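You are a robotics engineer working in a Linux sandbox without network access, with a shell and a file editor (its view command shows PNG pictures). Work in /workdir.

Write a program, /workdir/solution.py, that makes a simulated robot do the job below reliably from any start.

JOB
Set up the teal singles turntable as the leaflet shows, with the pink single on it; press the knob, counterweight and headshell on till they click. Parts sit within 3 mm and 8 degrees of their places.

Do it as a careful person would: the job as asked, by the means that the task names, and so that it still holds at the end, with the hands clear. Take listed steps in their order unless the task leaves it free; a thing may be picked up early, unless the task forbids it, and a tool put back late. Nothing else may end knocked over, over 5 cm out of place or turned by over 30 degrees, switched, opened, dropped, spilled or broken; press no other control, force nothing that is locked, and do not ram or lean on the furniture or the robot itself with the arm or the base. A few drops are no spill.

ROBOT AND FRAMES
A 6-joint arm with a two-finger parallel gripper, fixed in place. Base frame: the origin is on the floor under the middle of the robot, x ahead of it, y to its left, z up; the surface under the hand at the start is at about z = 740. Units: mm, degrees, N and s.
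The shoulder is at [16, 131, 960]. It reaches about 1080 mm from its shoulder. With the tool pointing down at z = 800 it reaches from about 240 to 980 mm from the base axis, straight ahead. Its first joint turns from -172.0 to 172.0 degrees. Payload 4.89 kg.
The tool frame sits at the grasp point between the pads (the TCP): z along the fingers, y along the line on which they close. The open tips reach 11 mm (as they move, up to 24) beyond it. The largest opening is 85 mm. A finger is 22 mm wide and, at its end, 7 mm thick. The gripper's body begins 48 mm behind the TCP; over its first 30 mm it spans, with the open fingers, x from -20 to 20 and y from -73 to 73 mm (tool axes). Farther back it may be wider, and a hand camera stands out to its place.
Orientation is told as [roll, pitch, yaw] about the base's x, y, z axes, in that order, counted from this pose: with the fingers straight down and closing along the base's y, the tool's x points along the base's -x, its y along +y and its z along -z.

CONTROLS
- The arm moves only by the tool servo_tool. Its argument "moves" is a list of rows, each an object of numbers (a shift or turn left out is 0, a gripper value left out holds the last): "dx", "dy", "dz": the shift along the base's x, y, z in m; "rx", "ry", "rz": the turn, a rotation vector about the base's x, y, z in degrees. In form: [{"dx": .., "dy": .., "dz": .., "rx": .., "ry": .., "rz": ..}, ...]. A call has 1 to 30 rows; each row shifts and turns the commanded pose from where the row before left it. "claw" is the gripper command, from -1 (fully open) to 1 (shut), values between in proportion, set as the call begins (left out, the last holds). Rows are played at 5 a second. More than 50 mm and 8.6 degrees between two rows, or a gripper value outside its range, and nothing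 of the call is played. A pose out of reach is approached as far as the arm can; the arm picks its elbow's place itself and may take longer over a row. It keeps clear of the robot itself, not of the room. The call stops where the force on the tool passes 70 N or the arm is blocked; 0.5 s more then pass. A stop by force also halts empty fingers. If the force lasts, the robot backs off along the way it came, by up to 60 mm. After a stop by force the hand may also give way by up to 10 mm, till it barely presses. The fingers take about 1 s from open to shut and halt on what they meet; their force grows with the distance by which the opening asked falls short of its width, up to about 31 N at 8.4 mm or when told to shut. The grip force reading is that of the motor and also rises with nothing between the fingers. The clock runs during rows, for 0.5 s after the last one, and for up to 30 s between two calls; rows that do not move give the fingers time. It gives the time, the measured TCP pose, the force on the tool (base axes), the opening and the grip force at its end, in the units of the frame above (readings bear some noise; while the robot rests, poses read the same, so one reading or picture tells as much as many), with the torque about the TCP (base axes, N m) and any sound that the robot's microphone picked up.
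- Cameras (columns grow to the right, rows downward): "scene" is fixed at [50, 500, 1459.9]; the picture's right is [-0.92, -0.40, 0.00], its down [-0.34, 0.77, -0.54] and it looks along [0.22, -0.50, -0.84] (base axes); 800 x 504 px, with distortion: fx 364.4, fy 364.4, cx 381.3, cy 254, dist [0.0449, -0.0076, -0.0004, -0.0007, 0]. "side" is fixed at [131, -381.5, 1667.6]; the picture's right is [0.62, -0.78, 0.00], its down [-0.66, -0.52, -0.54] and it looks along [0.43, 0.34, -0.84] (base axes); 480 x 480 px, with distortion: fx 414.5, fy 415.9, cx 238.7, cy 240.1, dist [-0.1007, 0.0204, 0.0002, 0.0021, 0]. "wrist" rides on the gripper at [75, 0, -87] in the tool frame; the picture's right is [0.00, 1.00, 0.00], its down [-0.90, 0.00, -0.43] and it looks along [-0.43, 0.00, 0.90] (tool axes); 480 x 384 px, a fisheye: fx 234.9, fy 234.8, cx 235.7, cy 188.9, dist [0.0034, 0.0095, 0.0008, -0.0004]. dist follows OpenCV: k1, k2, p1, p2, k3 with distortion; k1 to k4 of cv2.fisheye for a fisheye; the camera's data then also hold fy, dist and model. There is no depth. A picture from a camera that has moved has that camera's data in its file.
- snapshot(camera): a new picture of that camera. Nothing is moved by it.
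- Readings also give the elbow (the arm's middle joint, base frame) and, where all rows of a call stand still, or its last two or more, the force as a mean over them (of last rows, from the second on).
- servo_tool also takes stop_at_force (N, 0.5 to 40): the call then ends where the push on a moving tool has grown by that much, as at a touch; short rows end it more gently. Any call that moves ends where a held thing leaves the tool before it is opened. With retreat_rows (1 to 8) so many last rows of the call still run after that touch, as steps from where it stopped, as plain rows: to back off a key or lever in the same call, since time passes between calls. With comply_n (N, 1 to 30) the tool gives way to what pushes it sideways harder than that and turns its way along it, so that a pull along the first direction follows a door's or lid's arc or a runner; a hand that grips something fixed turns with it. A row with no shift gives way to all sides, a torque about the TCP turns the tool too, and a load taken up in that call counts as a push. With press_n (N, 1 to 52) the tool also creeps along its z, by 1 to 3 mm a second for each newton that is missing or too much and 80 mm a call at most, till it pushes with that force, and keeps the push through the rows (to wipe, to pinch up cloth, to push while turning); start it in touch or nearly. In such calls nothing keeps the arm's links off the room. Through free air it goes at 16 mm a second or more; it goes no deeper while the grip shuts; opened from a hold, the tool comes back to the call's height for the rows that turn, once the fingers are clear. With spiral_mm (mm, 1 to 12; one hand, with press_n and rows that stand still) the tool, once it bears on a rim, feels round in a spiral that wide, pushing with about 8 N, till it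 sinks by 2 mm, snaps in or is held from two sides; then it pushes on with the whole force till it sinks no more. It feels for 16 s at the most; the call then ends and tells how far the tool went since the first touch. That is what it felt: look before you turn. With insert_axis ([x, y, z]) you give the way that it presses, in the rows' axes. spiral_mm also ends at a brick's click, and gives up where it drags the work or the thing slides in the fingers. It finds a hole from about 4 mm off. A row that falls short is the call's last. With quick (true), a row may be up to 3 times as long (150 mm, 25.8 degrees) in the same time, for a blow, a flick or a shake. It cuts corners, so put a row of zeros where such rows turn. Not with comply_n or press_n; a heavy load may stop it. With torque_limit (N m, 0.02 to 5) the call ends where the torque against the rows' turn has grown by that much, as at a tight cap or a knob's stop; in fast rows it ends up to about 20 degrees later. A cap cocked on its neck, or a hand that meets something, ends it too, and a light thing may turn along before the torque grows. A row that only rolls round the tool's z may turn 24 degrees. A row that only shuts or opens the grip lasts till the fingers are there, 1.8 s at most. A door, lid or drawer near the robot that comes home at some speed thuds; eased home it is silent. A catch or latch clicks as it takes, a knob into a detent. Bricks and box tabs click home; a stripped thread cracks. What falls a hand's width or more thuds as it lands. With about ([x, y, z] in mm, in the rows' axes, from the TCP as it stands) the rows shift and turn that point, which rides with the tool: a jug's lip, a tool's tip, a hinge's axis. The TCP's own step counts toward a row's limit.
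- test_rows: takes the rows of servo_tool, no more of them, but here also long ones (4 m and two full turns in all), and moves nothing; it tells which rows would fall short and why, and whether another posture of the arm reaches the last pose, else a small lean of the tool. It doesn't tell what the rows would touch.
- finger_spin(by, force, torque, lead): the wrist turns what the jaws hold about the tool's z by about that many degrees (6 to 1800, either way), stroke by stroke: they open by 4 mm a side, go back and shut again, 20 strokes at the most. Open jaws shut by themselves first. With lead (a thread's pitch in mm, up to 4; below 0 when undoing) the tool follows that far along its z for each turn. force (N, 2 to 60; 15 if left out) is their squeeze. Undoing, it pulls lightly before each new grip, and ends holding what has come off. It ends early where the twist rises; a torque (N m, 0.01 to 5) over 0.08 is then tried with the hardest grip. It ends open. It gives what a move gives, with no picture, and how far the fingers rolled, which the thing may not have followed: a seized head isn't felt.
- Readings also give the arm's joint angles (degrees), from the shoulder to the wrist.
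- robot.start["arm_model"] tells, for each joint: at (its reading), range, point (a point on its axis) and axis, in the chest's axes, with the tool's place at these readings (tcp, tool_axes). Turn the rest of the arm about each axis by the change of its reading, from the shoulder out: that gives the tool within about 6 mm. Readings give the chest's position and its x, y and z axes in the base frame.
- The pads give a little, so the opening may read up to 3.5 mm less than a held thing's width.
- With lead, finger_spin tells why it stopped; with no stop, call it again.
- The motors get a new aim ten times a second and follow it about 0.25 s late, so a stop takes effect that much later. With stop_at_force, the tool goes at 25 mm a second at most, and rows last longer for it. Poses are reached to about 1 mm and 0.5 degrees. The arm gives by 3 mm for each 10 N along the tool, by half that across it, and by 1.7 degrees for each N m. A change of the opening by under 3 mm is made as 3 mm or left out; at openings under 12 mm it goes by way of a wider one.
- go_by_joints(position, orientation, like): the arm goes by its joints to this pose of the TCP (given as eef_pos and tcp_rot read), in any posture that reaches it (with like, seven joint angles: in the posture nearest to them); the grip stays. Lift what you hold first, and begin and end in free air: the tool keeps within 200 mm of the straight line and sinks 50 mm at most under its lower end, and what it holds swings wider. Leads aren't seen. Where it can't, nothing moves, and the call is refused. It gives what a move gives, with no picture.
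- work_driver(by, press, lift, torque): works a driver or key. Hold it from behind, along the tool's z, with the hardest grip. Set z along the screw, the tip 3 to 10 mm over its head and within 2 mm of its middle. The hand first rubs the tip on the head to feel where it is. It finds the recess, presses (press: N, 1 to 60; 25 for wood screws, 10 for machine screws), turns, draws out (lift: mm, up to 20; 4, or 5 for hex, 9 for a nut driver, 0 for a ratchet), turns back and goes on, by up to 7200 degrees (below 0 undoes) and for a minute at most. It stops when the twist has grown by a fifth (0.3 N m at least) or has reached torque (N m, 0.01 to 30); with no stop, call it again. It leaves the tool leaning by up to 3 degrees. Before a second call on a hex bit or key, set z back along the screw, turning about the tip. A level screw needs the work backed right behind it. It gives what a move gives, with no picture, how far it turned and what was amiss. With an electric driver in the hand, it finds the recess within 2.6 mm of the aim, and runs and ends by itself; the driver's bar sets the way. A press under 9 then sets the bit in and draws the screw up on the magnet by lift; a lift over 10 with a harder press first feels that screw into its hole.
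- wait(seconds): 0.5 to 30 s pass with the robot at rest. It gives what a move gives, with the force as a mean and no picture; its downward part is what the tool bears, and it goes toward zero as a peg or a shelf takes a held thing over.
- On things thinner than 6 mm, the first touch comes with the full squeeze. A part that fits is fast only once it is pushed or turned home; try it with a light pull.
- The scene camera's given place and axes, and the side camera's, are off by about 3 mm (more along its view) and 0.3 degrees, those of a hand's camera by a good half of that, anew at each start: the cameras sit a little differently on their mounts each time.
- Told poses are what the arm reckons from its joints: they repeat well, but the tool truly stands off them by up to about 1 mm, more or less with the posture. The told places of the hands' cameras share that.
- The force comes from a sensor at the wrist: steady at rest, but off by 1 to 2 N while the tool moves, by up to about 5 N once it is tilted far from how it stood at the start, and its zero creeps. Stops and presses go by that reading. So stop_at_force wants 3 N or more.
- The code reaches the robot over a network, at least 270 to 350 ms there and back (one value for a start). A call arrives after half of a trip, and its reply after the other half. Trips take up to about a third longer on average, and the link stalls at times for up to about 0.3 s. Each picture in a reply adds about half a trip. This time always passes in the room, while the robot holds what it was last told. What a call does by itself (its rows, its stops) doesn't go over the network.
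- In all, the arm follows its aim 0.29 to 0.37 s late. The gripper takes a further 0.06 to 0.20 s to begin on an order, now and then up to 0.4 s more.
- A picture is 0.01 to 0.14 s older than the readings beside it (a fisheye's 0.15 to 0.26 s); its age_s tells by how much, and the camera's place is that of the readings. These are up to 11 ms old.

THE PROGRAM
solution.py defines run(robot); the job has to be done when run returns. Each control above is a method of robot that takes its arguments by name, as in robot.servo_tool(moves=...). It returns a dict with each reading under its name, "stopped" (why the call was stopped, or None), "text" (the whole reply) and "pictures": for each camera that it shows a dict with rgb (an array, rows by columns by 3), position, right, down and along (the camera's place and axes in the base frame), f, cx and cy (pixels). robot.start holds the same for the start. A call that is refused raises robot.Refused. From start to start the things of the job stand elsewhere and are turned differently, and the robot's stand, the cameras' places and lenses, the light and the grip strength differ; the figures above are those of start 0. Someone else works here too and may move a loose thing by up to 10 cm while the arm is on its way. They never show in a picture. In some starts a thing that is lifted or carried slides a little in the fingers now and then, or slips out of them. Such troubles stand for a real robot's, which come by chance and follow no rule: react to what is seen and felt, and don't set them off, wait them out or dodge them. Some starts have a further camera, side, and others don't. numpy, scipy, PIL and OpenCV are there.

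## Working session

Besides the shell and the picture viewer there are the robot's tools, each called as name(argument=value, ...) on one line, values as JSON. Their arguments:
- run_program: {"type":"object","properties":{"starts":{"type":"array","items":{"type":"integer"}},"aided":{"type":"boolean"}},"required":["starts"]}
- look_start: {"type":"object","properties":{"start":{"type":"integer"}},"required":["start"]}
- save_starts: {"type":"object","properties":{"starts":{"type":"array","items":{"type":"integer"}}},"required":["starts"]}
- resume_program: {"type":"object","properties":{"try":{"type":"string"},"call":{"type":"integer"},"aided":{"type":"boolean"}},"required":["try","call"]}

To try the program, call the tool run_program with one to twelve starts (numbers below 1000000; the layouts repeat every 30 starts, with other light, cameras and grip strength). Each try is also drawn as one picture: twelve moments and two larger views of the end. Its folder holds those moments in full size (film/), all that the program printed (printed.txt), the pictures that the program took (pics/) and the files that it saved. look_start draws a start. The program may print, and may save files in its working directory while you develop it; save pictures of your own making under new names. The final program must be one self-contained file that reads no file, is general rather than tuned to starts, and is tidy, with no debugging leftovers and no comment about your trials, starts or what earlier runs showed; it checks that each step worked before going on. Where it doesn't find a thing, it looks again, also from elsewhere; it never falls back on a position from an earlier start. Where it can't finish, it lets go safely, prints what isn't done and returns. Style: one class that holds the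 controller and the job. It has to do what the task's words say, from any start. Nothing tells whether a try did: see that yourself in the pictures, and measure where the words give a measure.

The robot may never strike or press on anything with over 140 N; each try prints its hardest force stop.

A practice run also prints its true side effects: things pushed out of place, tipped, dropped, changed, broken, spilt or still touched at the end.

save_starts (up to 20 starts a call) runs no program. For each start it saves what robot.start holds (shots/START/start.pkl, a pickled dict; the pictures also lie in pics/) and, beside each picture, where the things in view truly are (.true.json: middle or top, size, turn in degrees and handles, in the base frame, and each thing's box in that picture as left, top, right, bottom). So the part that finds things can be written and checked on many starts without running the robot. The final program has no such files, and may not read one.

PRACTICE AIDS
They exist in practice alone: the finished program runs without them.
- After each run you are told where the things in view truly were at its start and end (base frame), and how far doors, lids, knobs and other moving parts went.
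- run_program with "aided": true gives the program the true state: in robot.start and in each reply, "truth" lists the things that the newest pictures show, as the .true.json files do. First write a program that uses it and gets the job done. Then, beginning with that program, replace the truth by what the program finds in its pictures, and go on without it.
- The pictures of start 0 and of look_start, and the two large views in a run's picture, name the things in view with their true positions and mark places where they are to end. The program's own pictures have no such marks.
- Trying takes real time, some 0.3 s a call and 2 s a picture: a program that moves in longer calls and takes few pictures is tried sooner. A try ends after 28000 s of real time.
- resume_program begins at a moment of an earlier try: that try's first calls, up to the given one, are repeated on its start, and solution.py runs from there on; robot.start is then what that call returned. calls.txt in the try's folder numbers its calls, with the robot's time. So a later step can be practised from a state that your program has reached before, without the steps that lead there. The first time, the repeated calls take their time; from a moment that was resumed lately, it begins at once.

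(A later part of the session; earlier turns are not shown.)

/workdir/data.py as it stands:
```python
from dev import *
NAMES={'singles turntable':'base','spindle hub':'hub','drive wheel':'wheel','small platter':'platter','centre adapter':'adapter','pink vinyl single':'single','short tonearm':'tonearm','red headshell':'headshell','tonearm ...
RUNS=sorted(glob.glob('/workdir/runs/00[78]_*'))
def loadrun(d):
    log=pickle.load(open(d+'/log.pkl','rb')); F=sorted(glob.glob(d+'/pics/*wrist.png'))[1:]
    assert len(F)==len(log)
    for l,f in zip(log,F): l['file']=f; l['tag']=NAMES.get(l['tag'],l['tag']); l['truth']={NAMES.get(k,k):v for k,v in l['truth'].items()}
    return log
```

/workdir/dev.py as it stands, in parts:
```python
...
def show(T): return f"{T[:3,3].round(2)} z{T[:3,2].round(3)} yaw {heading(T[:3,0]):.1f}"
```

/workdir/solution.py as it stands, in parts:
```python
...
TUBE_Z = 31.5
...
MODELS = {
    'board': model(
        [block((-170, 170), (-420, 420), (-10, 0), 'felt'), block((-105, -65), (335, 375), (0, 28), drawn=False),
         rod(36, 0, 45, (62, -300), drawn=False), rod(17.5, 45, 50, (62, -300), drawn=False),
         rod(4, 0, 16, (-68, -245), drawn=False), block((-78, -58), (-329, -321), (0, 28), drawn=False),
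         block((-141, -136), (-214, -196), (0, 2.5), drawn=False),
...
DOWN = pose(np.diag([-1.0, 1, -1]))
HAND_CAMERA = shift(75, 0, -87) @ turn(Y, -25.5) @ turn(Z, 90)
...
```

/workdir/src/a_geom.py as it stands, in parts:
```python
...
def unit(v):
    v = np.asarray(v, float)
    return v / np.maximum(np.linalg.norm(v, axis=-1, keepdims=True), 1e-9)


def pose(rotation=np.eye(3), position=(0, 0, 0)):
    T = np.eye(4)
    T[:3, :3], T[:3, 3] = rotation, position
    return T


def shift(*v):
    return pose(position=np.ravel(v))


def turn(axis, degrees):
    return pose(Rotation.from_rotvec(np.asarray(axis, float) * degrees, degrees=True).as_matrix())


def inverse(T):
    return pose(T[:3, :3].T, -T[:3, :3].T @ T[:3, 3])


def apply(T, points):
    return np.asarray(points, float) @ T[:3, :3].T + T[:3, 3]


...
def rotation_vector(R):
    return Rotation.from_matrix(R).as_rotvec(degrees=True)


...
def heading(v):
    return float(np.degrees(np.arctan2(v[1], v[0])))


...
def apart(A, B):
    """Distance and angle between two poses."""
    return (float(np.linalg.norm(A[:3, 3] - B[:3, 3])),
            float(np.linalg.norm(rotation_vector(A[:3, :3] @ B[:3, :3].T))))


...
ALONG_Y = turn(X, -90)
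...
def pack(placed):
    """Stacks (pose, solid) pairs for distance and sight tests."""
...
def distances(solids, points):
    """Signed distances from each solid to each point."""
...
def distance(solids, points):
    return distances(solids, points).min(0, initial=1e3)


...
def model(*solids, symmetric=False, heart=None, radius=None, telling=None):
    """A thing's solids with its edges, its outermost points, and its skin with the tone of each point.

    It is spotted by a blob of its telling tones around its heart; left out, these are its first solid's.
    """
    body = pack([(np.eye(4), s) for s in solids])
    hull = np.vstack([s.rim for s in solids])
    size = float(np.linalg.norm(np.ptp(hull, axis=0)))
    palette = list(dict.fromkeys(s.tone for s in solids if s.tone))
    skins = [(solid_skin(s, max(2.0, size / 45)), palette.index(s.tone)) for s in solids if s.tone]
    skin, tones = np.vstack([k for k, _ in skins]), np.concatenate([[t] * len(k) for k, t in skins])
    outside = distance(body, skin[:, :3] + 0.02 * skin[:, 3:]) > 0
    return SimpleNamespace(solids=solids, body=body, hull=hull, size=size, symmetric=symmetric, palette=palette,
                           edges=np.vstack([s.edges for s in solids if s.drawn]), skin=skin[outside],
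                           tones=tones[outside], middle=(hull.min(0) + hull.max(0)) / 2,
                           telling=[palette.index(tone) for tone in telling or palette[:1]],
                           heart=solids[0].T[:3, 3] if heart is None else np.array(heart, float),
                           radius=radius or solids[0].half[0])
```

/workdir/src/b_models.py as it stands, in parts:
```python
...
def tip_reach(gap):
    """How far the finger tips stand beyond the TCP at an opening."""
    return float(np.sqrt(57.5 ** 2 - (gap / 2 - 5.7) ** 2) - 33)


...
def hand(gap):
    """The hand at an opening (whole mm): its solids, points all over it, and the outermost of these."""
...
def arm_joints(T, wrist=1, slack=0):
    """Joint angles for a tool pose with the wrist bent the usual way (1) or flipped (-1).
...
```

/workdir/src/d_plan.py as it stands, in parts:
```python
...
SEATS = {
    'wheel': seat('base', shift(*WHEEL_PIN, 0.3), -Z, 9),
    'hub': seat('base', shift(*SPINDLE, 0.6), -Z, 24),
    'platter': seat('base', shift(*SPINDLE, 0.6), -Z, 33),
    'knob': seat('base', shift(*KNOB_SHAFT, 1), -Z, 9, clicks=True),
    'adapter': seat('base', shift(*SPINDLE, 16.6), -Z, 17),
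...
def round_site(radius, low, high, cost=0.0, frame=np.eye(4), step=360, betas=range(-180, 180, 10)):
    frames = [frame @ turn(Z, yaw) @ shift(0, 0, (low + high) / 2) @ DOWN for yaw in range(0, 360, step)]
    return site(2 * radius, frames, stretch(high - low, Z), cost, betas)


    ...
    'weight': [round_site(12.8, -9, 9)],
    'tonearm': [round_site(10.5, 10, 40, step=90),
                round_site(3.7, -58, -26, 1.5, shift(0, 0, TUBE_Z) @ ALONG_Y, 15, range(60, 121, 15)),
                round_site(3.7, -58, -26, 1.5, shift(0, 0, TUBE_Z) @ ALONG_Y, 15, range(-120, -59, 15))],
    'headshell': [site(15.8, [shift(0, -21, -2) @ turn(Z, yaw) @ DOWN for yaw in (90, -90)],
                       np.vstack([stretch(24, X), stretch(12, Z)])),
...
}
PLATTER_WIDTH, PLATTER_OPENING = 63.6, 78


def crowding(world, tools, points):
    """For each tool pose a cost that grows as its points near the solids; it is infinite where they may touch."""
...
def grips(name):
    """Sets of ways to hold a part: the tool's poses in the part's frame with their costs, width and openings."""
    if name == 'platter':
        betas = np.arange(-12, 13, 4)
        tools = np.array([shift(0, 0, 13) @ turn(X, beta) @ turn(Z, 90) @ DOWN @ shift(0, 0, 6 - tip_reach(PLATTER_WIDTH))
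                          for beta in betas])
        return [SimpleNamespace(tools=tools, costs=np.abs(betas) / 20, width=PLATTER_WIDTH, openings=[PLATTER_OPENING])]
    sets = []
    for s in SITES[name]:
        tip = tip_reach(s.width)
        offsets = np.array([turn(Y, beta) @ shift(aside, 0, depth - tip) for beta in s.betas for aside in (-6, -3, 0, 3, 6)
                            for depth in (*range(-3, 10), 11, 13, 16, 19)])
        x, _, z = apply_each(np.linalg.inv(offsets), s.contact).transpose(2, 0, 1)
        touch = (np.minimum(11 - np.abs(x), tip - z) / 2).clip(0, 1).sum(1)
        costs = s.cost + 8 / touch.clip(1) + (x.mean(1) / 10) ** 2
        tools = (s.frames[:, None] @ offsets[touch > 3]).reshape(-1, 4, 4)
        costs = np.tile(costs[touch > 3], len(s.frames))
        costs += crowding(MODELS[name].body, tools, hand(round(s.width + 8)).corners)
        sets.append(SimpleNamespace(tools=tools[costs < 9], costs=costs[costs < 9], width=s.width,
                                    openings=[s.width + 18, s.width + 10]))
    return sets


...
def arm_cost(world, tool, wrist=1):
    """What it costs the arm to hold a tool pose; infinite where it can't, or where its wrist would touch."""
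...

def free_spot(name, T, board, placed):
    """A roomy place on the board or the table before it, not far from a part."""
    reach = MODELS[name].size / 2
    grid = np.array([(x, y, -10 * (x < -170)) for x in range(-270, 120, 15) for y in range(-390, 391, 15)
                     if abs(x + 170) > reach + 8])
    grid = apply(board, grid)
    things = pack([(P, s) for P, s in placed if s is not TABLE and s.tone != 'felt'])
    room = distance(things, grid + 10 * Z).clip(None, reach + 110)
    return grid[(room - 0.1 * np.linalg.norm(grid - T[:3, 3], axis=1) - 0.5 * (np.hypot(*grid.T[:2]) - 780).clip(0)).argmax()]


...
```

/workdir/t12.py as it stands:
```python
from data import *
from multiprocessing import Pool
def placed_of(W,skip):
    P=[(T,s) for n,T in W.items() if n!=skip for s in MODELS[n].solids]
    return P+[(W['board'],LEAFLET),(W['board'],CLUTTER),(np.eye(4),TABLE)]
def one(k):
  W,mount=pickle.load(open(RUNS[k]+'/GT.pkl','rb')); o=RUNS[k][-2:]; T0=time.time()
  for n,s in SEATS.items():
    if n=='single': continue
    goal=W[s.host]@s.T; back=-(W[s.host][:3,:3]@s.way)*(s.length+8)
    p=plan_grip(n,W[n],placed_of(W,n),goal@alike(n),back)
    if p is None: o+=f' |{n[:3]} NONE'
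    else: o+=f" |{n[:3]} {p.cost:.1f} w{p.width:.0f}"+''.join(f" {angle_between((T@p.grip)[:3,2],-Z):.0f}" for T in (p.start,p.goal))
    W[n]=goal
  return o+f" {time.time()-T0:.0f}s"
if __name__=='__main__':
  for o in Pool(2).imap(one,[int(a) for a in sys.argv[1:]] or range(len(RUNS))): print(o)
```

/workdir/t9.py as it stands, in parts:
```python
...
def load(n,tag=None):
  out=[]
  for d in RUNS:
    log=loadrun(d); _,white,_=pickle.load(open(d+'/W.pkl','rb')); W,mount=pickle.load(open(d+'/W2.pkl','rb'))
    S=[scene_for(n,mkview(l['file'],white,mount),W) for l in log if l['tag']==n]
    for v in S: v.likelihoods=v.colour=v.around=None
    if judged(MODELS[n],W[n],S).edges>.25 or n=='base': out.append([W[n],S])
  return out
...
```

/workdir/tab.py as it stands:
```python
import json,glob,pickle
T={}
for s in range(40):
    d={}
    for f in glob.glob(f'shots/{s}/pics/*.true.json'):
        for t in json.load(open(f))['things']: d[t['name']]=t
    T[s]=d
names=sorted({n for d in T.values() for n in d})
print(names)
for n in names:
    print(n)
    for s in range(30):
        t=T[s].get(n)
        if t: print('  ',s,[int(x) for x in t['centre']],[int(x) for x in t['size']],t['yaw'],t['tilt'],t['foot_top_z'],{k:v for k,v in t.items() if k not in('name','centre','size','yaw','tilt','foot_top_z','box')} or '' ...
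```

```bash
cd /workdir && python - <<'E'
p='src/a_geom.py'; s=open(p).read()
s=s.replace('''    outside = distance(body, skin[:, :3] + 0.02 * skin[:, 3:]) > 0
    return SimpleNamespace(solids=solids, body=body, hull=hull, size=size, symmetric=symmetric, palette=palette,
''','''    outside = distance(body, skin[:, :3] + 0.02 * skin[:, 3:]) > 0
    bulk = [s for i, s in enumerate(solids) if distances(body, s.rim)[:i].max(1).min(initial=1) > 0.2]
    return SimpleNamespace(solids=solids, bulk=bulk, body=body, hull=hull, size=size, symmetric=symmetric, palette=palette,
''')
open(p,'w').write(s)
p='src/d_plan.py'; s=open(p).read()
s=s.replace('''    'tonearm': [round_site(10.5, 10, 40, step=90),
                round_site(3.7, -58, -26, 1.5, shift(0, 0, TUBE_Z) @ ALONG_Y, 15, range(60, 121, 15)),
                round_site(3.7, -58, -26, 1.5, shift(0, 0, TUBE_Z) @ ALONG_Y, 15, range(-120, -59, 15))],
''','''    'tonearm': [round_site(10.5, 12, 40, step=90), round_site(10.5, 2, 23, 0.3, step=90),
                round_site(3.7, -58, -26, 2, shift(0, 0, TUBE_Z) @ ALONG_Y, 15, (-105, -90, -75, 75, 90, 105))],
''')
s=s.replace("costs += crowding(MODELS[name].body, tools,","costs += crowding(pack([(np.eye(4), part) for part in MODELS[name].bulk]), tools,")
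s=s.replace('''def free_spot(''','''def level_tool(centre, yaw, pitch, roll):
    """The tool pinching the single's edge: it points along yaw at the centre, its fingers above and below."""
    return (shift(centre) @ turn(Z, yaw) @ shift(PINCH - 87.5, 0, 0) @ turn(Y, 90 + pitch) @ turn(Z, roll)
            @ shift(0, 0, -tip_reach(2)))


def plan_pinch(T, placed, centre):
    """The best way to pinch the single at T and bring it over a centre; None if there is none."""
    world, middle = pack(placed), apply(T, MODELS['single'].middle)

    def options(point, pitches, wrist, roll, rise):
        found = []
        for yaw, pitch in ((yaw, pitch) for yaw in range(-150, 151, 10) for pitch in pitches):
            tool = level_tool(point, yaw, pitch, roll)
            poses = [tool, shift(-30 * unit(tool[:3, 2] * (1, 1, 0))) @ tool, level_tool(point + rise * Z, yaw, 0, roll)]
            cost = (pitch / 14) ** 2 + max(arm_cost(world, P, wrist) for P in poses)
            if cost < min(found, default=[np.inf])[0]:
                found.append((cost + crowding(world, np.array(poses), hand(PINCH_OPENING).points).max(), yaw, pitch))
        return min(found, default=(np.inf, 0, 0))

    plans = []
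    for roll in (90, -90):
        picks = [(*options(middle, (8, 11, 14, 17, 20, 23, 26), wrist, roll, 30), wrist) for wrist in (1, -1)]
        places = [(*options(centre + lift * Z, (0,), wrist, roll, 20), wrist, lift) for wrist in (1, -1) for lift in (0, 2, 4)]
        plans += [SimpleNamespace(cost=pick[0] + place[0] + 3 * (pick[3] != place[3]) + 0.3 * place[4], roll=roll,
                                  yaws=(pick[1], place[1]), pitch=pick[2], wrists=(pick[3], place[3]), lift=place[4])
                  for pick in picks for place in places]
    best = min(plans, key=lambda plan: plan.cost)
    return best if best.cost < np.inf else None


def free_spot(''')
s=s.replace("PLATTER_WIDTH, PLATTER_OPENING = 63.6, 78\n","PLATTER_WIDTH, PLATTER_OPENING = 63.6, 78\nPINCH, PINCH_OPENING = 9.5, 18\n")
open(p,'w').write(s)
p='t12.py'; s=open(p).read()
s=s.replace("MODELS[n].solids","MODELS[n].bulk").replace("    if n=='single': continue\n","""    if n=='single':
      p=plan_pinch(W[n],placed_of(W,n),apply(W['base'],(-40,0,27)))
      o+=f" |sin by{heading(W['base'][:3,0]):.0f} "+(f"{p.cost:.1f} r{p.roll} {p.yaws} p{p.pitch} {p.wrists} l{p.lift}" if p else 'NONE'); continue
""")
open(p,'w').write(s)
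E
export OMP_NUM_THREADS=1 OPENBLAS_NUM_THREADS=1; time python t12.py; python -c "
from dev import *
for n in MODELS: print(n,len(MODELS[n].solids),len(MODELS[n].bulk))"
```

```text
t1 |whe 2.0 w30 0 0 |hub 2.4 w7 37 30 |pla 0.1 w64 0 0 |kno 0.9 w22 0 0 |ada 3.2 w37 32 0 |ton 0.6 w21 4 10 |wei 0.8 w26 1 0 |hea 0.5 w16 0 0 |sin by177 NONE 15s
12 |whe 2.6 w30 39 0 |hub 0.6 w7 0 0 |pla 0.0 w64 0 0 |kno 0.9 w22 0 0 |ada 2.9 w37 0 0 |ton 0.5 w21 4 10 |wei 0.6 w26 1 0 |hea 0.5 w16 0 0 |sin by-90 1.8 r90 (70, -100) p11 (1, 1) l0 9s
15 |whe 2.0 w30 0 0 |hub NONE |pla 0.2 w64 4 4 |kno 1.0 w22 0 0 |ada 3.0 w37 0 0 |ton 6.6 w21 31 60 |wei 0.6 w26 0 0 |hea 0.5 w16 0 0 |sin by-90 1.8 r90 (-10, 0) p14 (-1, -1) l0 7s
24 |whe 2.6 w30 33 0 |hub 0.6 w7 0 0 |pla 0.1 w64 0 0 |kno 5.2 w22 60 30 |ada 3.1 w37 0 0 |ton 0.6 w21 3 10 |wei 0.7 w26 1 0 |hea 0.5 w16 0 0 |sin by-2 1.7 r90 (-10, 0) p14 (-1, -1) l0 9s
t6 |whe 1.9 w30 0 0 |hub 1.5 w7 39 10 |pla 0.0 w64 0 0 |kno 0.9 w22 0 0 |ada 2.9 w37 0 0 |ton 1.0 w21 1 0 |wei 0.6 w26 0 0 |hea 0.5 w16 0 0 |sin by-90 1.7 r90 (-10, 0) p14 (-1, -1) l0 8s
t8 |whe 1.9 w30 0 0 |hub 0.6 w7 0 0 |pla 0.0 w64 0 0 |kno 0.9 w22 0 0 |ada 3.0 w37 0 0 |ton 5.6 w21 41 50 |wei 0.6 w26 0 0 |hea 0.4 w16 0 0 |sin by89 2.5 r90 (-40, 0) p14 (-1, -1) l2 9s
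32 |whe 1.9 w30 0 0 |hub 0.6 w7 0 0 |pla 0.3 w64 4 4 |kno 1.3 w22 0 0 |ada 3.1 w37 0 0 |ton 0.7 w21 9 10 |wei 0.6 w26 0 0 |hea 0.5 w16 0 0 |sin by-90 1.7 r90 (-10, 0) p14 (-1, -1) l0 9s
35 |whe 1.8 w30 0 0 |hub 1.9 w7 40 20 |pla 0.0 w64 0 0 |kno 0.9 w22 0 0 |ada 3.1 w37 22 0 |ton 0.5 w21 3 10 |wei 0.6 w26 0 0 |hea 0.5 w16 0 0 |sin by-98 2.3 r90 (-10, -10) p14 (-1, -1) l2 9s
40 |whe 1.9 w30 0 0 |hub 0.6 w7 0 0 |pla 0.0 w64 0 0 |kno 1.4 w22 26 10 |ada 3.0 w37 0 0 |ton 5.5 w21 41 50 |wei 0.6 w26 0 0 |hea 0.4 w16 0 0 |sin by102 2.3 r-90 (0, 10) p14 (-1, -1) l2 9s
41 |whe 1.9 w30 0 0 |hub 1.5 w7 38 10 |pla 0.0 w64 0 0 |kno 0.9 w22 0 0 |ada 2.9 w37 0 0 |ton 2.6 w7 11 0 |wei 0.6 w26 0 0 |hea 0.5 w16 0 0 |sin by-90 1.9 r90 (60, -110) p11 (1, 1) l2 6s
46 |whe 1.9 w30 0 0 |hub 0.6 w7 0 0 |pla 0.0 w64 0 0 |kno 1.2 w22 0 0 |ada 3.0 w37 0 0 |ton 5.4 w21 40 50 |wei 0.6 w26 0 0 |hea 0.4 w16 0 0 |sin by90 1.8 r90 (-10, 0) p14 (-1, -1) l0 9s
49 |whe 2.5 w30 36 0 |hub 0.6 w7 0 0 |pla 0.0 w64 0 0 |kno 1.3 w22 21 10 |ada 2.9 w37 0 0 |ton 0.5 w21 0 0 |wei 0.6 w26 0 0 |hea 0.4 w16 0 0 |sin by-93 2.4 r90 (-10, 0) p14 (-1, -1) l2 7s
52 |whe 2.0 w30 0 0 |hub 0.6 w7 0 0 |pla 0.0 w64 0 0 |kno 0.9 w22 0 0 |ada 3.1 w37 0 0 |ton 3.9 w7 20 15 |wei 0.5 w26 1 0 |hea 0.5 w16 0 0 |sin by-99 2.4 r-90 (-40, -10) p14 (-1, -1) l2 10s
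55 |whe 1.8 w30 0 0 |hub 1.5 w7 27 20 |pla 0.0 w64 0 0 |kno 1.4 w22 29 10 |ada 3.0 w37 28 0 |ton 0.7 w21 13 0 |wei 0.6 w26 0 0 |hea 0.5 w16 0 0 |sin by-90 1.7 r90 (-10, 0) p14 (-1, -1) l0 6s
57 |whe 1.9 w30 0 0 |hub 0.6 w7 0 0 |pla 0.1 w64 0 0 |kno 0.9 w22 0 0 |ada 3.1 w37 21 0 |ton 0.7 w21 4 10 |wei 0.6 w26 0 0 |hea 0.4 w16 0 0 |sin by151 NONE 4s
59 |whe 1.9 w30 0 0 |hub 0.6 w7 0 0 |pla 0.0 w64 0 0 |kno 5.2 w22 60 30 |ada 2.9 w37 0 0 |ton 0.5 w21 0 0 |wei 0.6 w26 0 0 |hea 0.5 w16 0 0 |sin by-90 2.4 r90 (-10, -10) p14 (-1, -1) l0 5s
deck 11 10
board 8 8
base 12 11
hub 4 4
wheel 3 1
platter 6 1
adapter 3 3
knob 2 1
tonearm 5 5
headshell 4 4
weight 2 1
single 3 1
real	1m6.903s
user	2m0.629s
sys	0m0.283s
```

```bash
cd /workdir && cat > t13.py <<'E'
from t12 import *
for k in (0,14):
  W,mount=pickle.load(open(RUNS[k]+'/GT.pkl','rb'))
  for n,s in SEATS.items():
    if n!='single': W[n]=W[s.host]@s.T
  print(show(W['base']),show(W['board']))
  P=placed_of(W,'single'); names=[n for n in W if n!='single' for s in MODELS[n].bulk]+['leaf','clut','table']; world=pack(P)
  for yaw in range(-150,151,10):
    o=f'{yaw}'
    for roll in (90,-90):
      T=level_tool(apply(W['base'],(-40,0,29)),yaw,0,roll); pts=hand(18).points
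      d=(distances(world,apply(T,pts))-(1+.03*(pts[:,2].max()-pts[:,2]))).min(1)
      o+=f' | {d.min():.0f} {names[d.argmin()]}'+''.join(f" w{w}:"+('-' if arm_joints(T,w) is None else f'{arm_cost(world,T,w):.1f}') for w in (1,-1))
    print(o)
E
python t13.py
```

```text
[753.14  47.1  790.62] z[-0.  0.  1.] yaw 177.1 [760.17  99.8  749.69] z[0. 0. 1.] yaw 0.1
-150 | -84 leaf w1:- w-1:- | -84 leaf w1:- w-1:-
-140 | -62 leaf w1:- w-1:- | -62 leaf w1:- w-1:-
-130 | -35 leaf w1:- w-1:- | -35 leaf w1:- w-1:-
-120 | -8 leaf w1:- w-1:- | -6 base w1:- w-1:-
-110 | 2 platter w1:- w-1:- | 2 platter w1:- w-1:-
-100 | 2 platter w1:- w-1:- | 2 platter w1:- w-1:-
-90 | 2 platter w1:- w-1:- | 2 platter w1:- w-1:-
-80 | 2 platter w1:- w-1:- | 2 platter w1:- w-1:-
-70 | -1 base w1:- w-1:- | -1 base w1:- w-1:-
-60 | -11 base w1:- w-1:- | -11 base w1:- w-1:-
-50 | -18 base w1:inf w-1:0.5 | -18 base w1:inf w-1:0.5
-40 | -23 base w1:inf w-1:0.0 | -23 base w1:inf w-1:0.0
-30 | -23 base w1:inf w-1:0.0 | -23 base w1:inf w-1:0.0
-20 | -23 base w1:inf w-1:0.0 | -23 base w1:inf w-1:0.0
-10 | -23 base w1:- w-1:0.0 | -23 base w1:- w-1:0.0
0 | -23 base w1:- w-1:0.0 | -23 base w1:- w-1:0.0
10 | -23 base w1:- w-1:0.0 | -23 base w1:- w-1:0.0
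20 | -23 base w1:- w-1:0.0 | -23 base w1:- w-1:0.0
30 | -23 base w1:inf w-1:0.2 | -23 base w1:inf w-1:0.2
40 | -18 base w1:inf w-1:0.9 | -18 base w1:inf w-1:0.9
50 | -15 base w1:- w-1:- | -15 base w1:- w-1:-
60 | -6 base w1:- w-1:- | -6 base w1:- w-1:-
70 | -9 board w1:inf w-1:inf | -9 board w1:inf w-1:inf
80 | -6 board w1:0.3 w-1:inf | -4 board w1:0.3 w-1:inf
90 | -21 board w1:0.0 w-1:inf | -21 board w1:0.0 w-1:inf
100 | -25 board w1:- w-1:- | -25 board w1:- w-1:-
110 | -9 board w1:- w-1:- | -9 board w1:- w-1:-
120 | -11 base w1:- w-1:- | -11 base w1:- w-1:-
130 | -34 leaf w1:- w-1:- | -34 leaf w1:- w-1:-
140 | -62 leaf w1:- w-1:- | -62 leaf w1:- w-1:-
150 | -84 leaf w1:- w-1:- | -84 leaf w1:- w-1:-
[703.59  45.91 790.5 ] z[-0.  0.  1.] yaw 151.1 [711.08  50.67 749.74] z[0. 0. 1.] yaw 0.1
-150 | -80 leaf w1:- w-1:- | -80 leaf w1:- w-1:-
-140 | -58 leaf w1:- w-1:- | -58 leaf w1:- w-1:-
-130 | -30 leaf w1:- w-1:- | -30 leaf w1:- w-1:-
-120 | -3 leaf w1:- w-1:- | 2 platter w1:- w-1:-
-110 | 2 platter w1:- w-1:- | 2 platter w1:- w-1:-
-100 | 2 platter w1:0.8 w-1:- | 2 platter w1:0.8 w-1:-
-90 | -7 base w1:0.7 w-1:inf | -7 base w1:0.7 w-1:inf
-80 | -15 base w1:- w-1:- | -15 base w1:- w-1:-
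-70 | -21 base w1:- w-1:- | -21 base w1:- w-1:-
-60 | -23 base w1:- w-1:- | -23 base w1:- w-1:-
-50 | -23 base w1:inf w-1:0.5 | -23 base w1:inf w-1:0.5
-40 | -23 base w1:inf w-1:0.0 | -23 base w1:inf w-1:0.0
-30 | -23 base w1:inf w-1:0.0 | -23 base w1:inf w-1:0.0
-20 | -23 base w1:- w-1:0.0 | -23 base w1:- w-1:0.0
-10 | -23 base w1:- w-1:0.0 | -23 base w1:- w-1:0.0
0 | -23 base w1:- w-1:0.0 | -23 base w1:- w-1:0.0
10 | -23 base w1:- w-1:0.0 | -23 base w1:- w-1:0.0
20 | -17 base w1:- w-1:0.0 | -17 base w1:- w-1:0.0
30 | -11 base w1:- w-1:0.5 | -11 base w1:- w-1:0.5
40 | 1 base w1:- w-1:- | 1 base w1:- w-1:-
50 | 2 platter w1:- w-1:- | 2 platter w1:- w-1:-
60 | 2 platter w1:- w-1:- | 2 platter w1:- w-1:-
70 | 2 platter w1:inf w-1:inf | 2 platter w1:inf w-1:inf
80 | -1 board w1:inf w-1:inf | 2 platter w1:inf w-1:inf
90 | -22 board w1:inf w-1:inf | -22 board w1:inf w-1:inf
100 | -26 board w1:inf w-1:- | -26 board w1:inf w-1:-
110 | -15 base w1:- w-1:- | -15 base w1:- w-1:-
120 | -1 base w1:- w-1:- | -3 leaf w1:- w-1:-
130 | -30 leaf w1:- w-1:- | -30 leaf w1:- w-1:-
140 | -58 leaf w1:- w-1:- | -58 leaf w1:- w-1:-
150 | -79 leaf w1:- w-1:- | -79 leaf w1:- w-1:-
```

```bash
cd /workdir && python - <<'E'
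p='src/d_plan.py'; s=open(p).read()
a=s.index('def plan_pinch'); b=s.index('def free_spot')
s=s[:a]+'''def plan_pinch(T, placed, centre):
    """The best way to pinch the single at T and bring it over a centre; None if there is none."""
    world, middle = pack(placed), apply(T, MODELS['single'].middle)

    def stance(point, pitches, wrist, roll, placing):
        best = (np.inf, 0, 0)
        for pitch, yaw in ((pitch, yaw) for pitch in pitches for yaw in range(-150, 151, 10)):
            tool = level_tool(point, yaw, pitch, roll)
            above = shift((20 + 2.7 * pitch) * Z) @ tool if placing else level_tool(point + 30 * Z, yaw, 0, roll)
            poses = [tool, shift(-30 * unit(tool[:3, 2] * (1, 1, 0))) @ tool, above]
            cost = (pitch / 12) ** 2
            if cost < best[0]:
                cost += max(arm_cost(world, P, wrist) for P in poses)
            if cost < best[0]:
                best = min(best, (cost + crowding(world, np.array(poses), hand(PINCH_OPENING).points).max(), yaw, pitch))
        return SimpleNamespace(cost=best[0], yaw=best[1], pitch=best[2], wrist=wrist, roll=roll)

    plans = []
    for roll in (90, -90):
        picks = [stance(middle, range(8, 27, 3), wrist, roll, False) for wrist in (1, -1)]
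        places = [stance(centre, range(0, 28, 3), wrist, roll, True) for wrist in (1, -1)]
        plans += [SimpleNamespace(cost=pick.cost + place.cost + 3 * (pick.wrist != place.wrist), pick=pick, place=place)
                  for pick in picks for place in places]
    best = min(plans, key=lambda plan: plan.cost)
    return best if best.cost < np.inf else None


'''+s[b:]
open(p,'w').write(s)
E
cat > t13.py <<'E'
from t12 import *
def one(a):
  k,yaw=a
  W,mount=pickle.load(open(RUNS[k]+'/GT.pkl','rb')); T0=time.time()
  if yaw is not None: W['base']=shift(W['base'][:3,3])@turn(Z,yaw)
  for n,s in SEATS.items():
    if n!='single': W[n]=W[s.host]@s.T
  p=plan_pinch(W['single'],placed_of(W,'single'),apply(W['base'],(-40,0,28)))
  return f"{RUNS[k][-2:]} board {W['board'][:2,3].round()} by{heading(W['base'][:3,0]):.0f} "+(f"{p.cost:.1f} "+' '.join(f"[y{s.yaw} p{s.pitch} w{s.wrist} r{s.roll}]" for s in (p.pick,p.place)) if p else 'NONE')+f' {time.time()-T0:.0f}s'
for o in Pool(2).imap(one,[(k,None) for k in (0,1,2,5,14)]+[(k,y) for k in (0,2,3,14) for y in (150,165,180,195,210)]): print(o)
E
export OMP_NUM_THREADS=1 OPENBLAS_NUM_THREADS=1; python t13.py; python tab.py | sed -n '/^singles/,+30p' | cut -c1-60
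```

```text
t1 board [760. 100.] by177 2.3 [y60 p8 w1 r90] [y70 p6 w1 r90] 3s
12 board [660.  50.] by-90 1.1 [y70 p8 w1 r90] [y-100 p3 w1 r90] 1s
15 board [860.  50.] by-90 1.8 [y-10 p14 w-1 r90] [y0 p3 w-1 r90] 2s
t8 board [709.  98.] by89 1.4 [y70 p8 w1 r90] [y80 p6 w1 r90] 2s
57 board [711.  51.] by151 1.5 [y60 p8 w1 r-90] [y80 p3 w1 r-90] 2s
t1 board [760. 100.] by150 2.1 [y60 p8 w1 r90] [y80 p6 w1 r90] 2s
t1 board [760. 100.] by165 2.2 [y60 p8 w1 r90] [y70 p6 w1 r90] 2s
t1 board [760. 100.] by180 2.3 [y60 p8 w1 r90] [y70 p6 w1 r90] 2s
t1 board [760. 100.] by-165 2.4 [y60 p8 w1 r90] [y-90 p6 w1 r90] 2s
t1 board [760. 100.] by-150 2.1 [y-10 p14 w-1 r90] [y-40 p6 w-1 r90] 2s
15 board [860.  50.] by150 2.6 [y-10 p14 w-1 r90] [y40 p6 w-1 r90] 2s
15 board [860.  50.] by165 3.6 [y-10 p14 w-1 r-90] [y50 p12 w-1 r-90] 3s
15 board [860.  50.] by180 4.9 [y-10 p14 w-1 r90] [y-60 p15 w-1 r90] 3s
15 board [860.  50.] by-165 3.0 [y-10 p14 w-1 r-90] [y-50 p9 w-1 r-90] 3s
15 board [860.  50.] by-150 2.0 [y-10 p14 w-1 r-90] [y-40 p6 w-1 r-90] 3s
24 board [809.  -1.] by150 2.6 [y50 p11 w1 r90] [y80 p6 w1 r90] 2s
24 board [809.  -1.] by165 2.6 [y50 p11 w1 r90] [y80 p6 w1 r90] 4s
24 board [809.  -1.] by180 2.6 [y50 p11 w1 r90] [y80 p6 w1 r90] 3s
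24 board [809.  -1.] by-165 2.7 [y-10 p14 w-1 r-90] [y-50 p9 w-1 r-90] 2s
24 board [809.  -1.] by-150 1.9 [y-10 p14 w-1 r-90] [y-40 p3 w-1 r-90] 2s
57 board [711.  51.] by150 1.5 [y60 p8 w1 r90] [y80 p6 w1 r90] 2s
57 board [711.  51.] by165 1.5 [y60 p8 w1 r-90] [y80 p3 w1 r-90] 3s
57 board [711.  51.] by180 1.6 [y60 p8 w1 r90] [y80 p6 w1 r90] 3s
57 board [711.  51.] by-165 1.9 [y60 p8 w1 r90] [y-90 p6 w1 r90] 2s
57 board [711.  51.] by-150 2.1 [y60 p8 w1 r90] [y100 p12 w1 r90] 2s
singles turntable
   0 [718, 38, 794] [280, 220, 88] -5.0 0 [750.0, 838.0] 
   1 [753, 47, 794] [280, 220, 88] 177.0 0 [750.0, 838.0] 
   2 [840, 50, 794] [280, 220, 88] -90.0 0 [750.0, 838.0] 
   3 [738, -84, 794] [280, 220, 88] 91.0 0 [750.0, 838.0] 
   4 [773, 78, 794] [280, 220, 88] 95.0 0 [750.0, 838.0] 
   5 [742, 24, 794] [280, 220, 88] -98.0 0 [750.0, 838.0] 
   6 [740, 52, 794] [280, 220, 88] -90.0 0 [750.0, 838.0] 
   7 [824, -26, 794] [280, 220, 88] 175.0 0 [750.0, 838.0] 
   8 [713, 132, 794] [280, 220, 88] 89.0 0 [750.0, 838.0] 
   9 [740, -50, 794] [280, 220, 88] -90.0 0 [750.0, 838.0] 
   10 [770, -13, 794] [280, 220, 88] 102.0 0 [750.0, 838.0] 
   11 [640, -50, 794] [280, 220, 88] -90.0 0 [750.0, 838.0] 
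   12 [640, 50, 794] [280, 220, 88] -90.0 0 [750.0, 838.0] 
   13 [769, -90, 794] [280, 220, 88] 107.0 0 [750.0, 838.0] 
   14 [840, 0, 794] [280, 220, 88] -90.0 0 [750.0, 838.0] 
   15 [840, 50, 794] [280, 220, 88] -90.0 0 [750.0, 838.0] 
   16 [698, -79, 794] [280, 220, 88] 90.0 0 [750.0, 838.0] 
   17 [640, 50, 794] [280, 220, 88] -90.0 0 [750.0, 838.0] 
   18 [830, -69, 794] [280, 220, 88] 174.0 0 [750.0, 838.0] 
   19 [813, 114, 794] [280, 220, 88] -93.0 0 [750.0, 838.0] 
   20 [790, -100, 794] [280, 220, 88] -90.0 0 [750.0, 838.0]
   21 [740, 100, 794] [280, 220, 88] -90.0 0 [750.0, 838.0] 
   22 [731, 26, 794] [280, 220, 88] -99.0 0 [750.0, 838.0] 
   23 [735, -56, 794] [280, 220, 88] -89.0 0 [750.0, 838.0] 
   24 [795, -53, 794] [280, 220, 88] -2.0 0 [750.0, 838.0] 
   25 [790, 50, 794] [280, 220, 88] -90.0 0 [750.0, 838.0] 
   26 [767, -23, 794] [280, 220, 88] -179.0 0 [750.0, 838.0]
   27 [703, 45, 794] [280, 220, 88] 151.0 0 [750.0, 838.0] 
   28 [886, 43, 794] [280, 220, 88] 84.0 0 [750.0, 838.0] 
   29 [685, -50, 794] [280, 220, 88] -90.0 0 [750.0, 838.0] 
```

```bash
cd /workdir && cat t5.py | head -50; python - <<'E'
from dev import *
for s in range(0,40,4):
    st=pickle.load(open(f'shots/{s}/start.pkl','rb')); p=st['pictures']['wrist']
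    T=pose(Rotation.from_euler('xyz',st['tcp_rot'],degrees=True).as_matrix()@DOWN[:3,:3],st['eef_pos'])
    C=inverse(T)@pose(np.array([p['right'],p['down'],p['along']]).T,p['position'])
    print(s,apart(C,HAND_CAMERA),st['eef_pos'],st['chest position'],(arm_joints(T)-np.delete(st['joint angles'],2)))
print(st.keys())
E
```

```text
from data import *
np.set_printoptions(linewidth=200,suppress=True,precision=3)
S={}
for d in RUNS:
    log=loadrun(d); tr=log[-1]['truth']; b=np.array(tr['platter']['centre'])-[60,285,8]
    W={'board':shift(b),'base':shift(*tr['base']['centre'][:2],790)@turn(Z,tr['base']['yaw']),'single':shift(*tr['single']['centre'][:2],795),
       'platter':shift(*tr['platter']['centre'][:2],750)@turn(Z,-82)}
    for n in ('hub','wheel','adapter','knob'):
        if tr[n]['tilt']==0: W[n]=shift(np.array(tr[n]['centre'])-MODELS[n].middle)
    if tr['tonearm']['tilt']==0: W['tonearm']=shift(*tr['tonearm']['centre'])@turn(Z,tr['tonearm']['yaw'])@shift(-MODELS['tonearm'].middle)
    W['weight']=shift(*tr['weight']['centre'])@turn(Z,tr['weight']['yaw'])@turn(X,90)
    W['headshell']=shift(*tr['headshell']['centre'])@turn(Z,tr['headshell']['yaw'])@shift(-MODELS['headshell'].middle)
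    V=[mkview(l['file']) for l in log]
    for n in W:
        vs=[v for v,l in zip(V,log) if l['tag']==n] or V[1:6]
        if n!='board': W[n]=fit(MODELS[n],W[n],vs)
    world=pack([(T,s) for n,T in W.items() for s in MODELS[n].solids])
    for v,l in zip(V,log):
        px={}
        for n,T in W.items():
            m=MODELS[n]; P=apply(T,m.skin[:,:3]); N=m.skin[:,3:]@T[:3,:3].T; uv,ok=to_pixels(v,P); e=v.T[:3,3]-P
            ok&=(sample(v.clear,uv)>.99)&((unit(e)*N).sum(1)>.3)
            if n not in('board','base','single') and l['tag'] not in (n,'survey'): continue
            ok&=np.linalg.norm(e,axis=1)<480
            ok[ok]=~hidden(world,P[ok],v.T[:3,3])
            for t in set(m.tones):
                if t: px[n,t]=sample(v.rgb.astype(np.float32),uv[ok&(m.tones==t)])
        if len(px['board','felt'])<15: continue
        gx,gy=np.meshgrid(np.arange(-330,-200,20),np.arange(-410,410,20)); Q=np.c_[gx.ravel(),gy.ravel(),0*gx.ravel()-10]+b
        uv,ok=to_pixels(v,Q); ok&=sample(v.clear,uv)>.99; px['table','table']=sample(v.rgb.astype(np.float32),uv[ok])
        white=np.median(px['board','felt'],0)/(0.68*np.exp([.09,0,-.147]))
        for k,c in px.items():
            c=np.log(c/white+.05); S.setdefault(k,[]).append(np.c_[c.mean(1),c[:,0]-c[:,1],c[:,2]-c[:,1]])
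for k,c in sorted(S.items(),key=lambda x:x[0][::-1]):
    c=np.vstack(c)
    if len(c)==0: continue
    q=np.percentile(c,[7,50,93],axis=0); print(*k,len(c),'l',q[:,0],'u',q[:,1],'v',q[:,2])
pickle.dump({k:np.vstack(c) for k,c in S.items()},open('tones.pkl','wb'))
0 (1.1180339887499102, 0.07822470374629395) [476.1, 282.5, 1085.1] [-0.1, 0.1, 960.0] [ 0.02  0.   -0.01 -0.01  0.    0.02]
4 (1.4294049956365344, 0.04588977689410803) [506.9, -203.7, 1053.1] [0.0, -0.2, 959.8] [ 0.1  -0.04  0.    0.02  0.08  0.  ]
8 (1.1679064122709368, 0.13098615902793284) [542.1, -221.7, 1066.4] [-0.0, -0.0, 960.2] [ 0.01 -0.04 -0.02  0.    0.08  0.01]
12 (1.2534320395734606, 0.02353060865623859) [554.3, 81.9, 1055.1] [-0.0, 0.0, 959.9] [-0.    0.   -0.05 -0.04  0.   -0.1 ]
16 (1.2569805089977855, 0.0612320361616249) [527.2, 231.3, 1048.1] [-0.0, 0.1, 960.1] [ 0.04  0.04 -0.03  0.01  0.    0.04]
20 (1.1288577060948095, 0.1851817438286358) [632.6, 14.0, 1052.9] [-0.0, -0.0, 959.9] [ 0.06 -0.04 -0.01  0.05 -0.02  0.06]
24 (1.212435565298361, 0.04382997514804116) [558.7, -213.3, 1066.3] [0.0, 0.1, 959.9] [ 0.04  0.01 -0.01 -0.01  0.   -0.06]
28 (1.232882800593836, 0.056904481460563885) [397.2, 279.8, 1049.2] [-0.0, 0.1, 959.8] [-0.02 -0.05  0.05  0.    0.   -0.02]
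32 (1.3038404810404818, 0.08693903027959009) [544.7, 279.8, 1046.2] [-0.2, -0.1, 960.0] [ 0.04  0.04 -0.04  0.    0.   -0.06]
36 (1.4352700094406032, 0.07501382627859876) [342.2, 274.3, 1072.2] [0.0, 0.1, 960.1] [-0.02 -0.05 -0.03  0.02  0.   -0.02]
dict_keys(['stopped', 'text', 't', 'eef_pos', 'tcp_rot', 'wrist_force', 'wrist_torque', 'finger_gap', 'grip_force', 'joint angles', 'elbow', 'chest position', 'chest axes', 'pictures', 'arm_model'])
```

```bash
cd /workdir && python - <<'E'
from dev import *
for s in range(0,40,5):
    st=pickle.load(open(f'shots/{s}/start.pkl','rb')); p=st['pictures']['wrist']
    T=pose(Rotation.from_euler('xyz',st['tcp_rot'],degrees=True).as_matrix()@DOWN[:3,:3],st['eef_pos'])
    C=inverse(T)@pose(np.array([p['right'],p['down'],p['along']]).T,p['position'])
    print(s,C[:3,3],C[:3,2]*100)
for d in sorted(glob.glob('/workdir/runs/00[78]_*'))[:16]:
    G,m=pickle.load(open(d+'/GT.pkl','rb')); print(m[:3,3],rotation_vector(m[:3,:3]),end=' | ')
E
grep -l find_board *.py; sed -n 1,40p t4.py
```

```text
0 [ 75.4  -0.3 -88. ] [-43.     0.12  90.28]
5 [ 75.25  -0.07 -88.03] [-43.     0.01  90.29]
10 [ 75.2   0.5 -88. ] [-42.99   0.02  90.29]
15 [ 75.2   0.4 -88.4] [-42.94   0.08  90.31]
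20 [ 75.35  -0.3  -88.03] [-42.76   0.03  90.39]
25 [ 75.05  -0.33 -88.13] [-43.01  -0.02  90.28]
30 [ 75.45  -0.43 -88.17] [-43.05   0.09  90.26]
35 [ 75.     0.23 -88.4 ] [-43.     0.06  90.29]
[-0.62 -2.01 -0.58] [0.03 0.04 0.18] | [ 1.48 -1.95  1.62] [-0.29 -0.   -0.12] | [ 0.02 -0.58 -0.47] [-0.23 -0.01  0.18] | [ 1.22 -0.6  -2.43] [-0.17  0.09  0.02] | [-1.41  0.64 -0.44] [-0.01  0.02 -0.12] | [ 0.36 -2.89  1.67] [-0.04  0.02  0.11] | [-1.76 -2.05 -0.33] [-0.05  0.25 -0.25] | [ 1.05  0.43 -0.78] [-0.15 -0.05 -0.05] | [ 0.24 -2.25 -2.93] [-0.32  0.11  0.12] | [-0.77  0.32 -1.84] [ 0.02 -0.05 -0.04] | [ 0.84 -0.04 -2.15] [-0.18  0.07 -0.21] | [0.67 0.64 3.42] [-0.36 -0.15 -0.03] | [ 1.86 -0.55  0.64] [-0.18  0.25 -0.04] | [-1.27 -1.89 -1.26] [-0.09  0.1   0.06] | [ 0.79  0.36 -1.32] [-0.24  0.12 -0.21] | [ 1.57 -1.64 -1.4 ] [-0.25  0.   -0.08] | from data import *
np.set_printoptions(linewidth=200,suppress=True)
for d in RUNS:
    log=loadrun(d); tr=log[-1]['truth']; b=np.array(tr['platter']['centre'])-[60,285,8]
    gx,gy=np.meshgrid(np.arange(-160,160,5),np.arange(-410,410,5)); P=np.c_[gx.ravel(),gy.ravel(),0*gx.ravel()]+b
    gx,gy=np.meshgrid(np.arange(-330,-200,5),np.arange(-410,410,5)); Q=np.c_[gx.ravel(),gy.ravel(),0*gx.ravel()-10]+b
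    obst=pack([(shift(*tr['base']['centre'][:2],790)@turn(Z,tr['base']['yaw']),MODELS['base'].solids[0]),(shift(*tr['platter']['centre']),rod(80,-8,8)),(shift(*tr['single']['centre']),rod(95,-40,2))])
    fe=[];ta=[]
    for l in log:
        v=mkview(l['file']); o=[]
        for A in (P,Q):
            uv,ok=to_pixels(v,A); ok&=(sample(v.clear,uv)>.5)&~hidden(obst,A,v.T[:3,3])
            o.append(np.median(sample(v.rgb,uv[ok]),0) if ok.sum()>50 else np.full(3,np.nan))
        fe.append(o[0]);ta.append(o[1])
    fe=np.array(fe);ta=np.array(ta); lc=lambda x:np.log(x[:,[0,2]]/x[:,1:2])
    print(d[-7:],'felt G',np.nanpercentile(fe[:,1],[0,50,100]),'chr',np.nanmean(lc(fe),0).round(3),np.nanstd(lc(fe),0).round(3),'table',np.nanpercentile(ta[:,1],[0,50,100]),np.nanmean(lc(ta),0).round(3),np.nanstd(lc(ta),0).round(3),'diff',(np.nanmean(lc(fe),0)-np.nanmean(lc(ta),0)).round(3),np.nanmedian(fe[:,1]/ta[:,1]).round(2))
```

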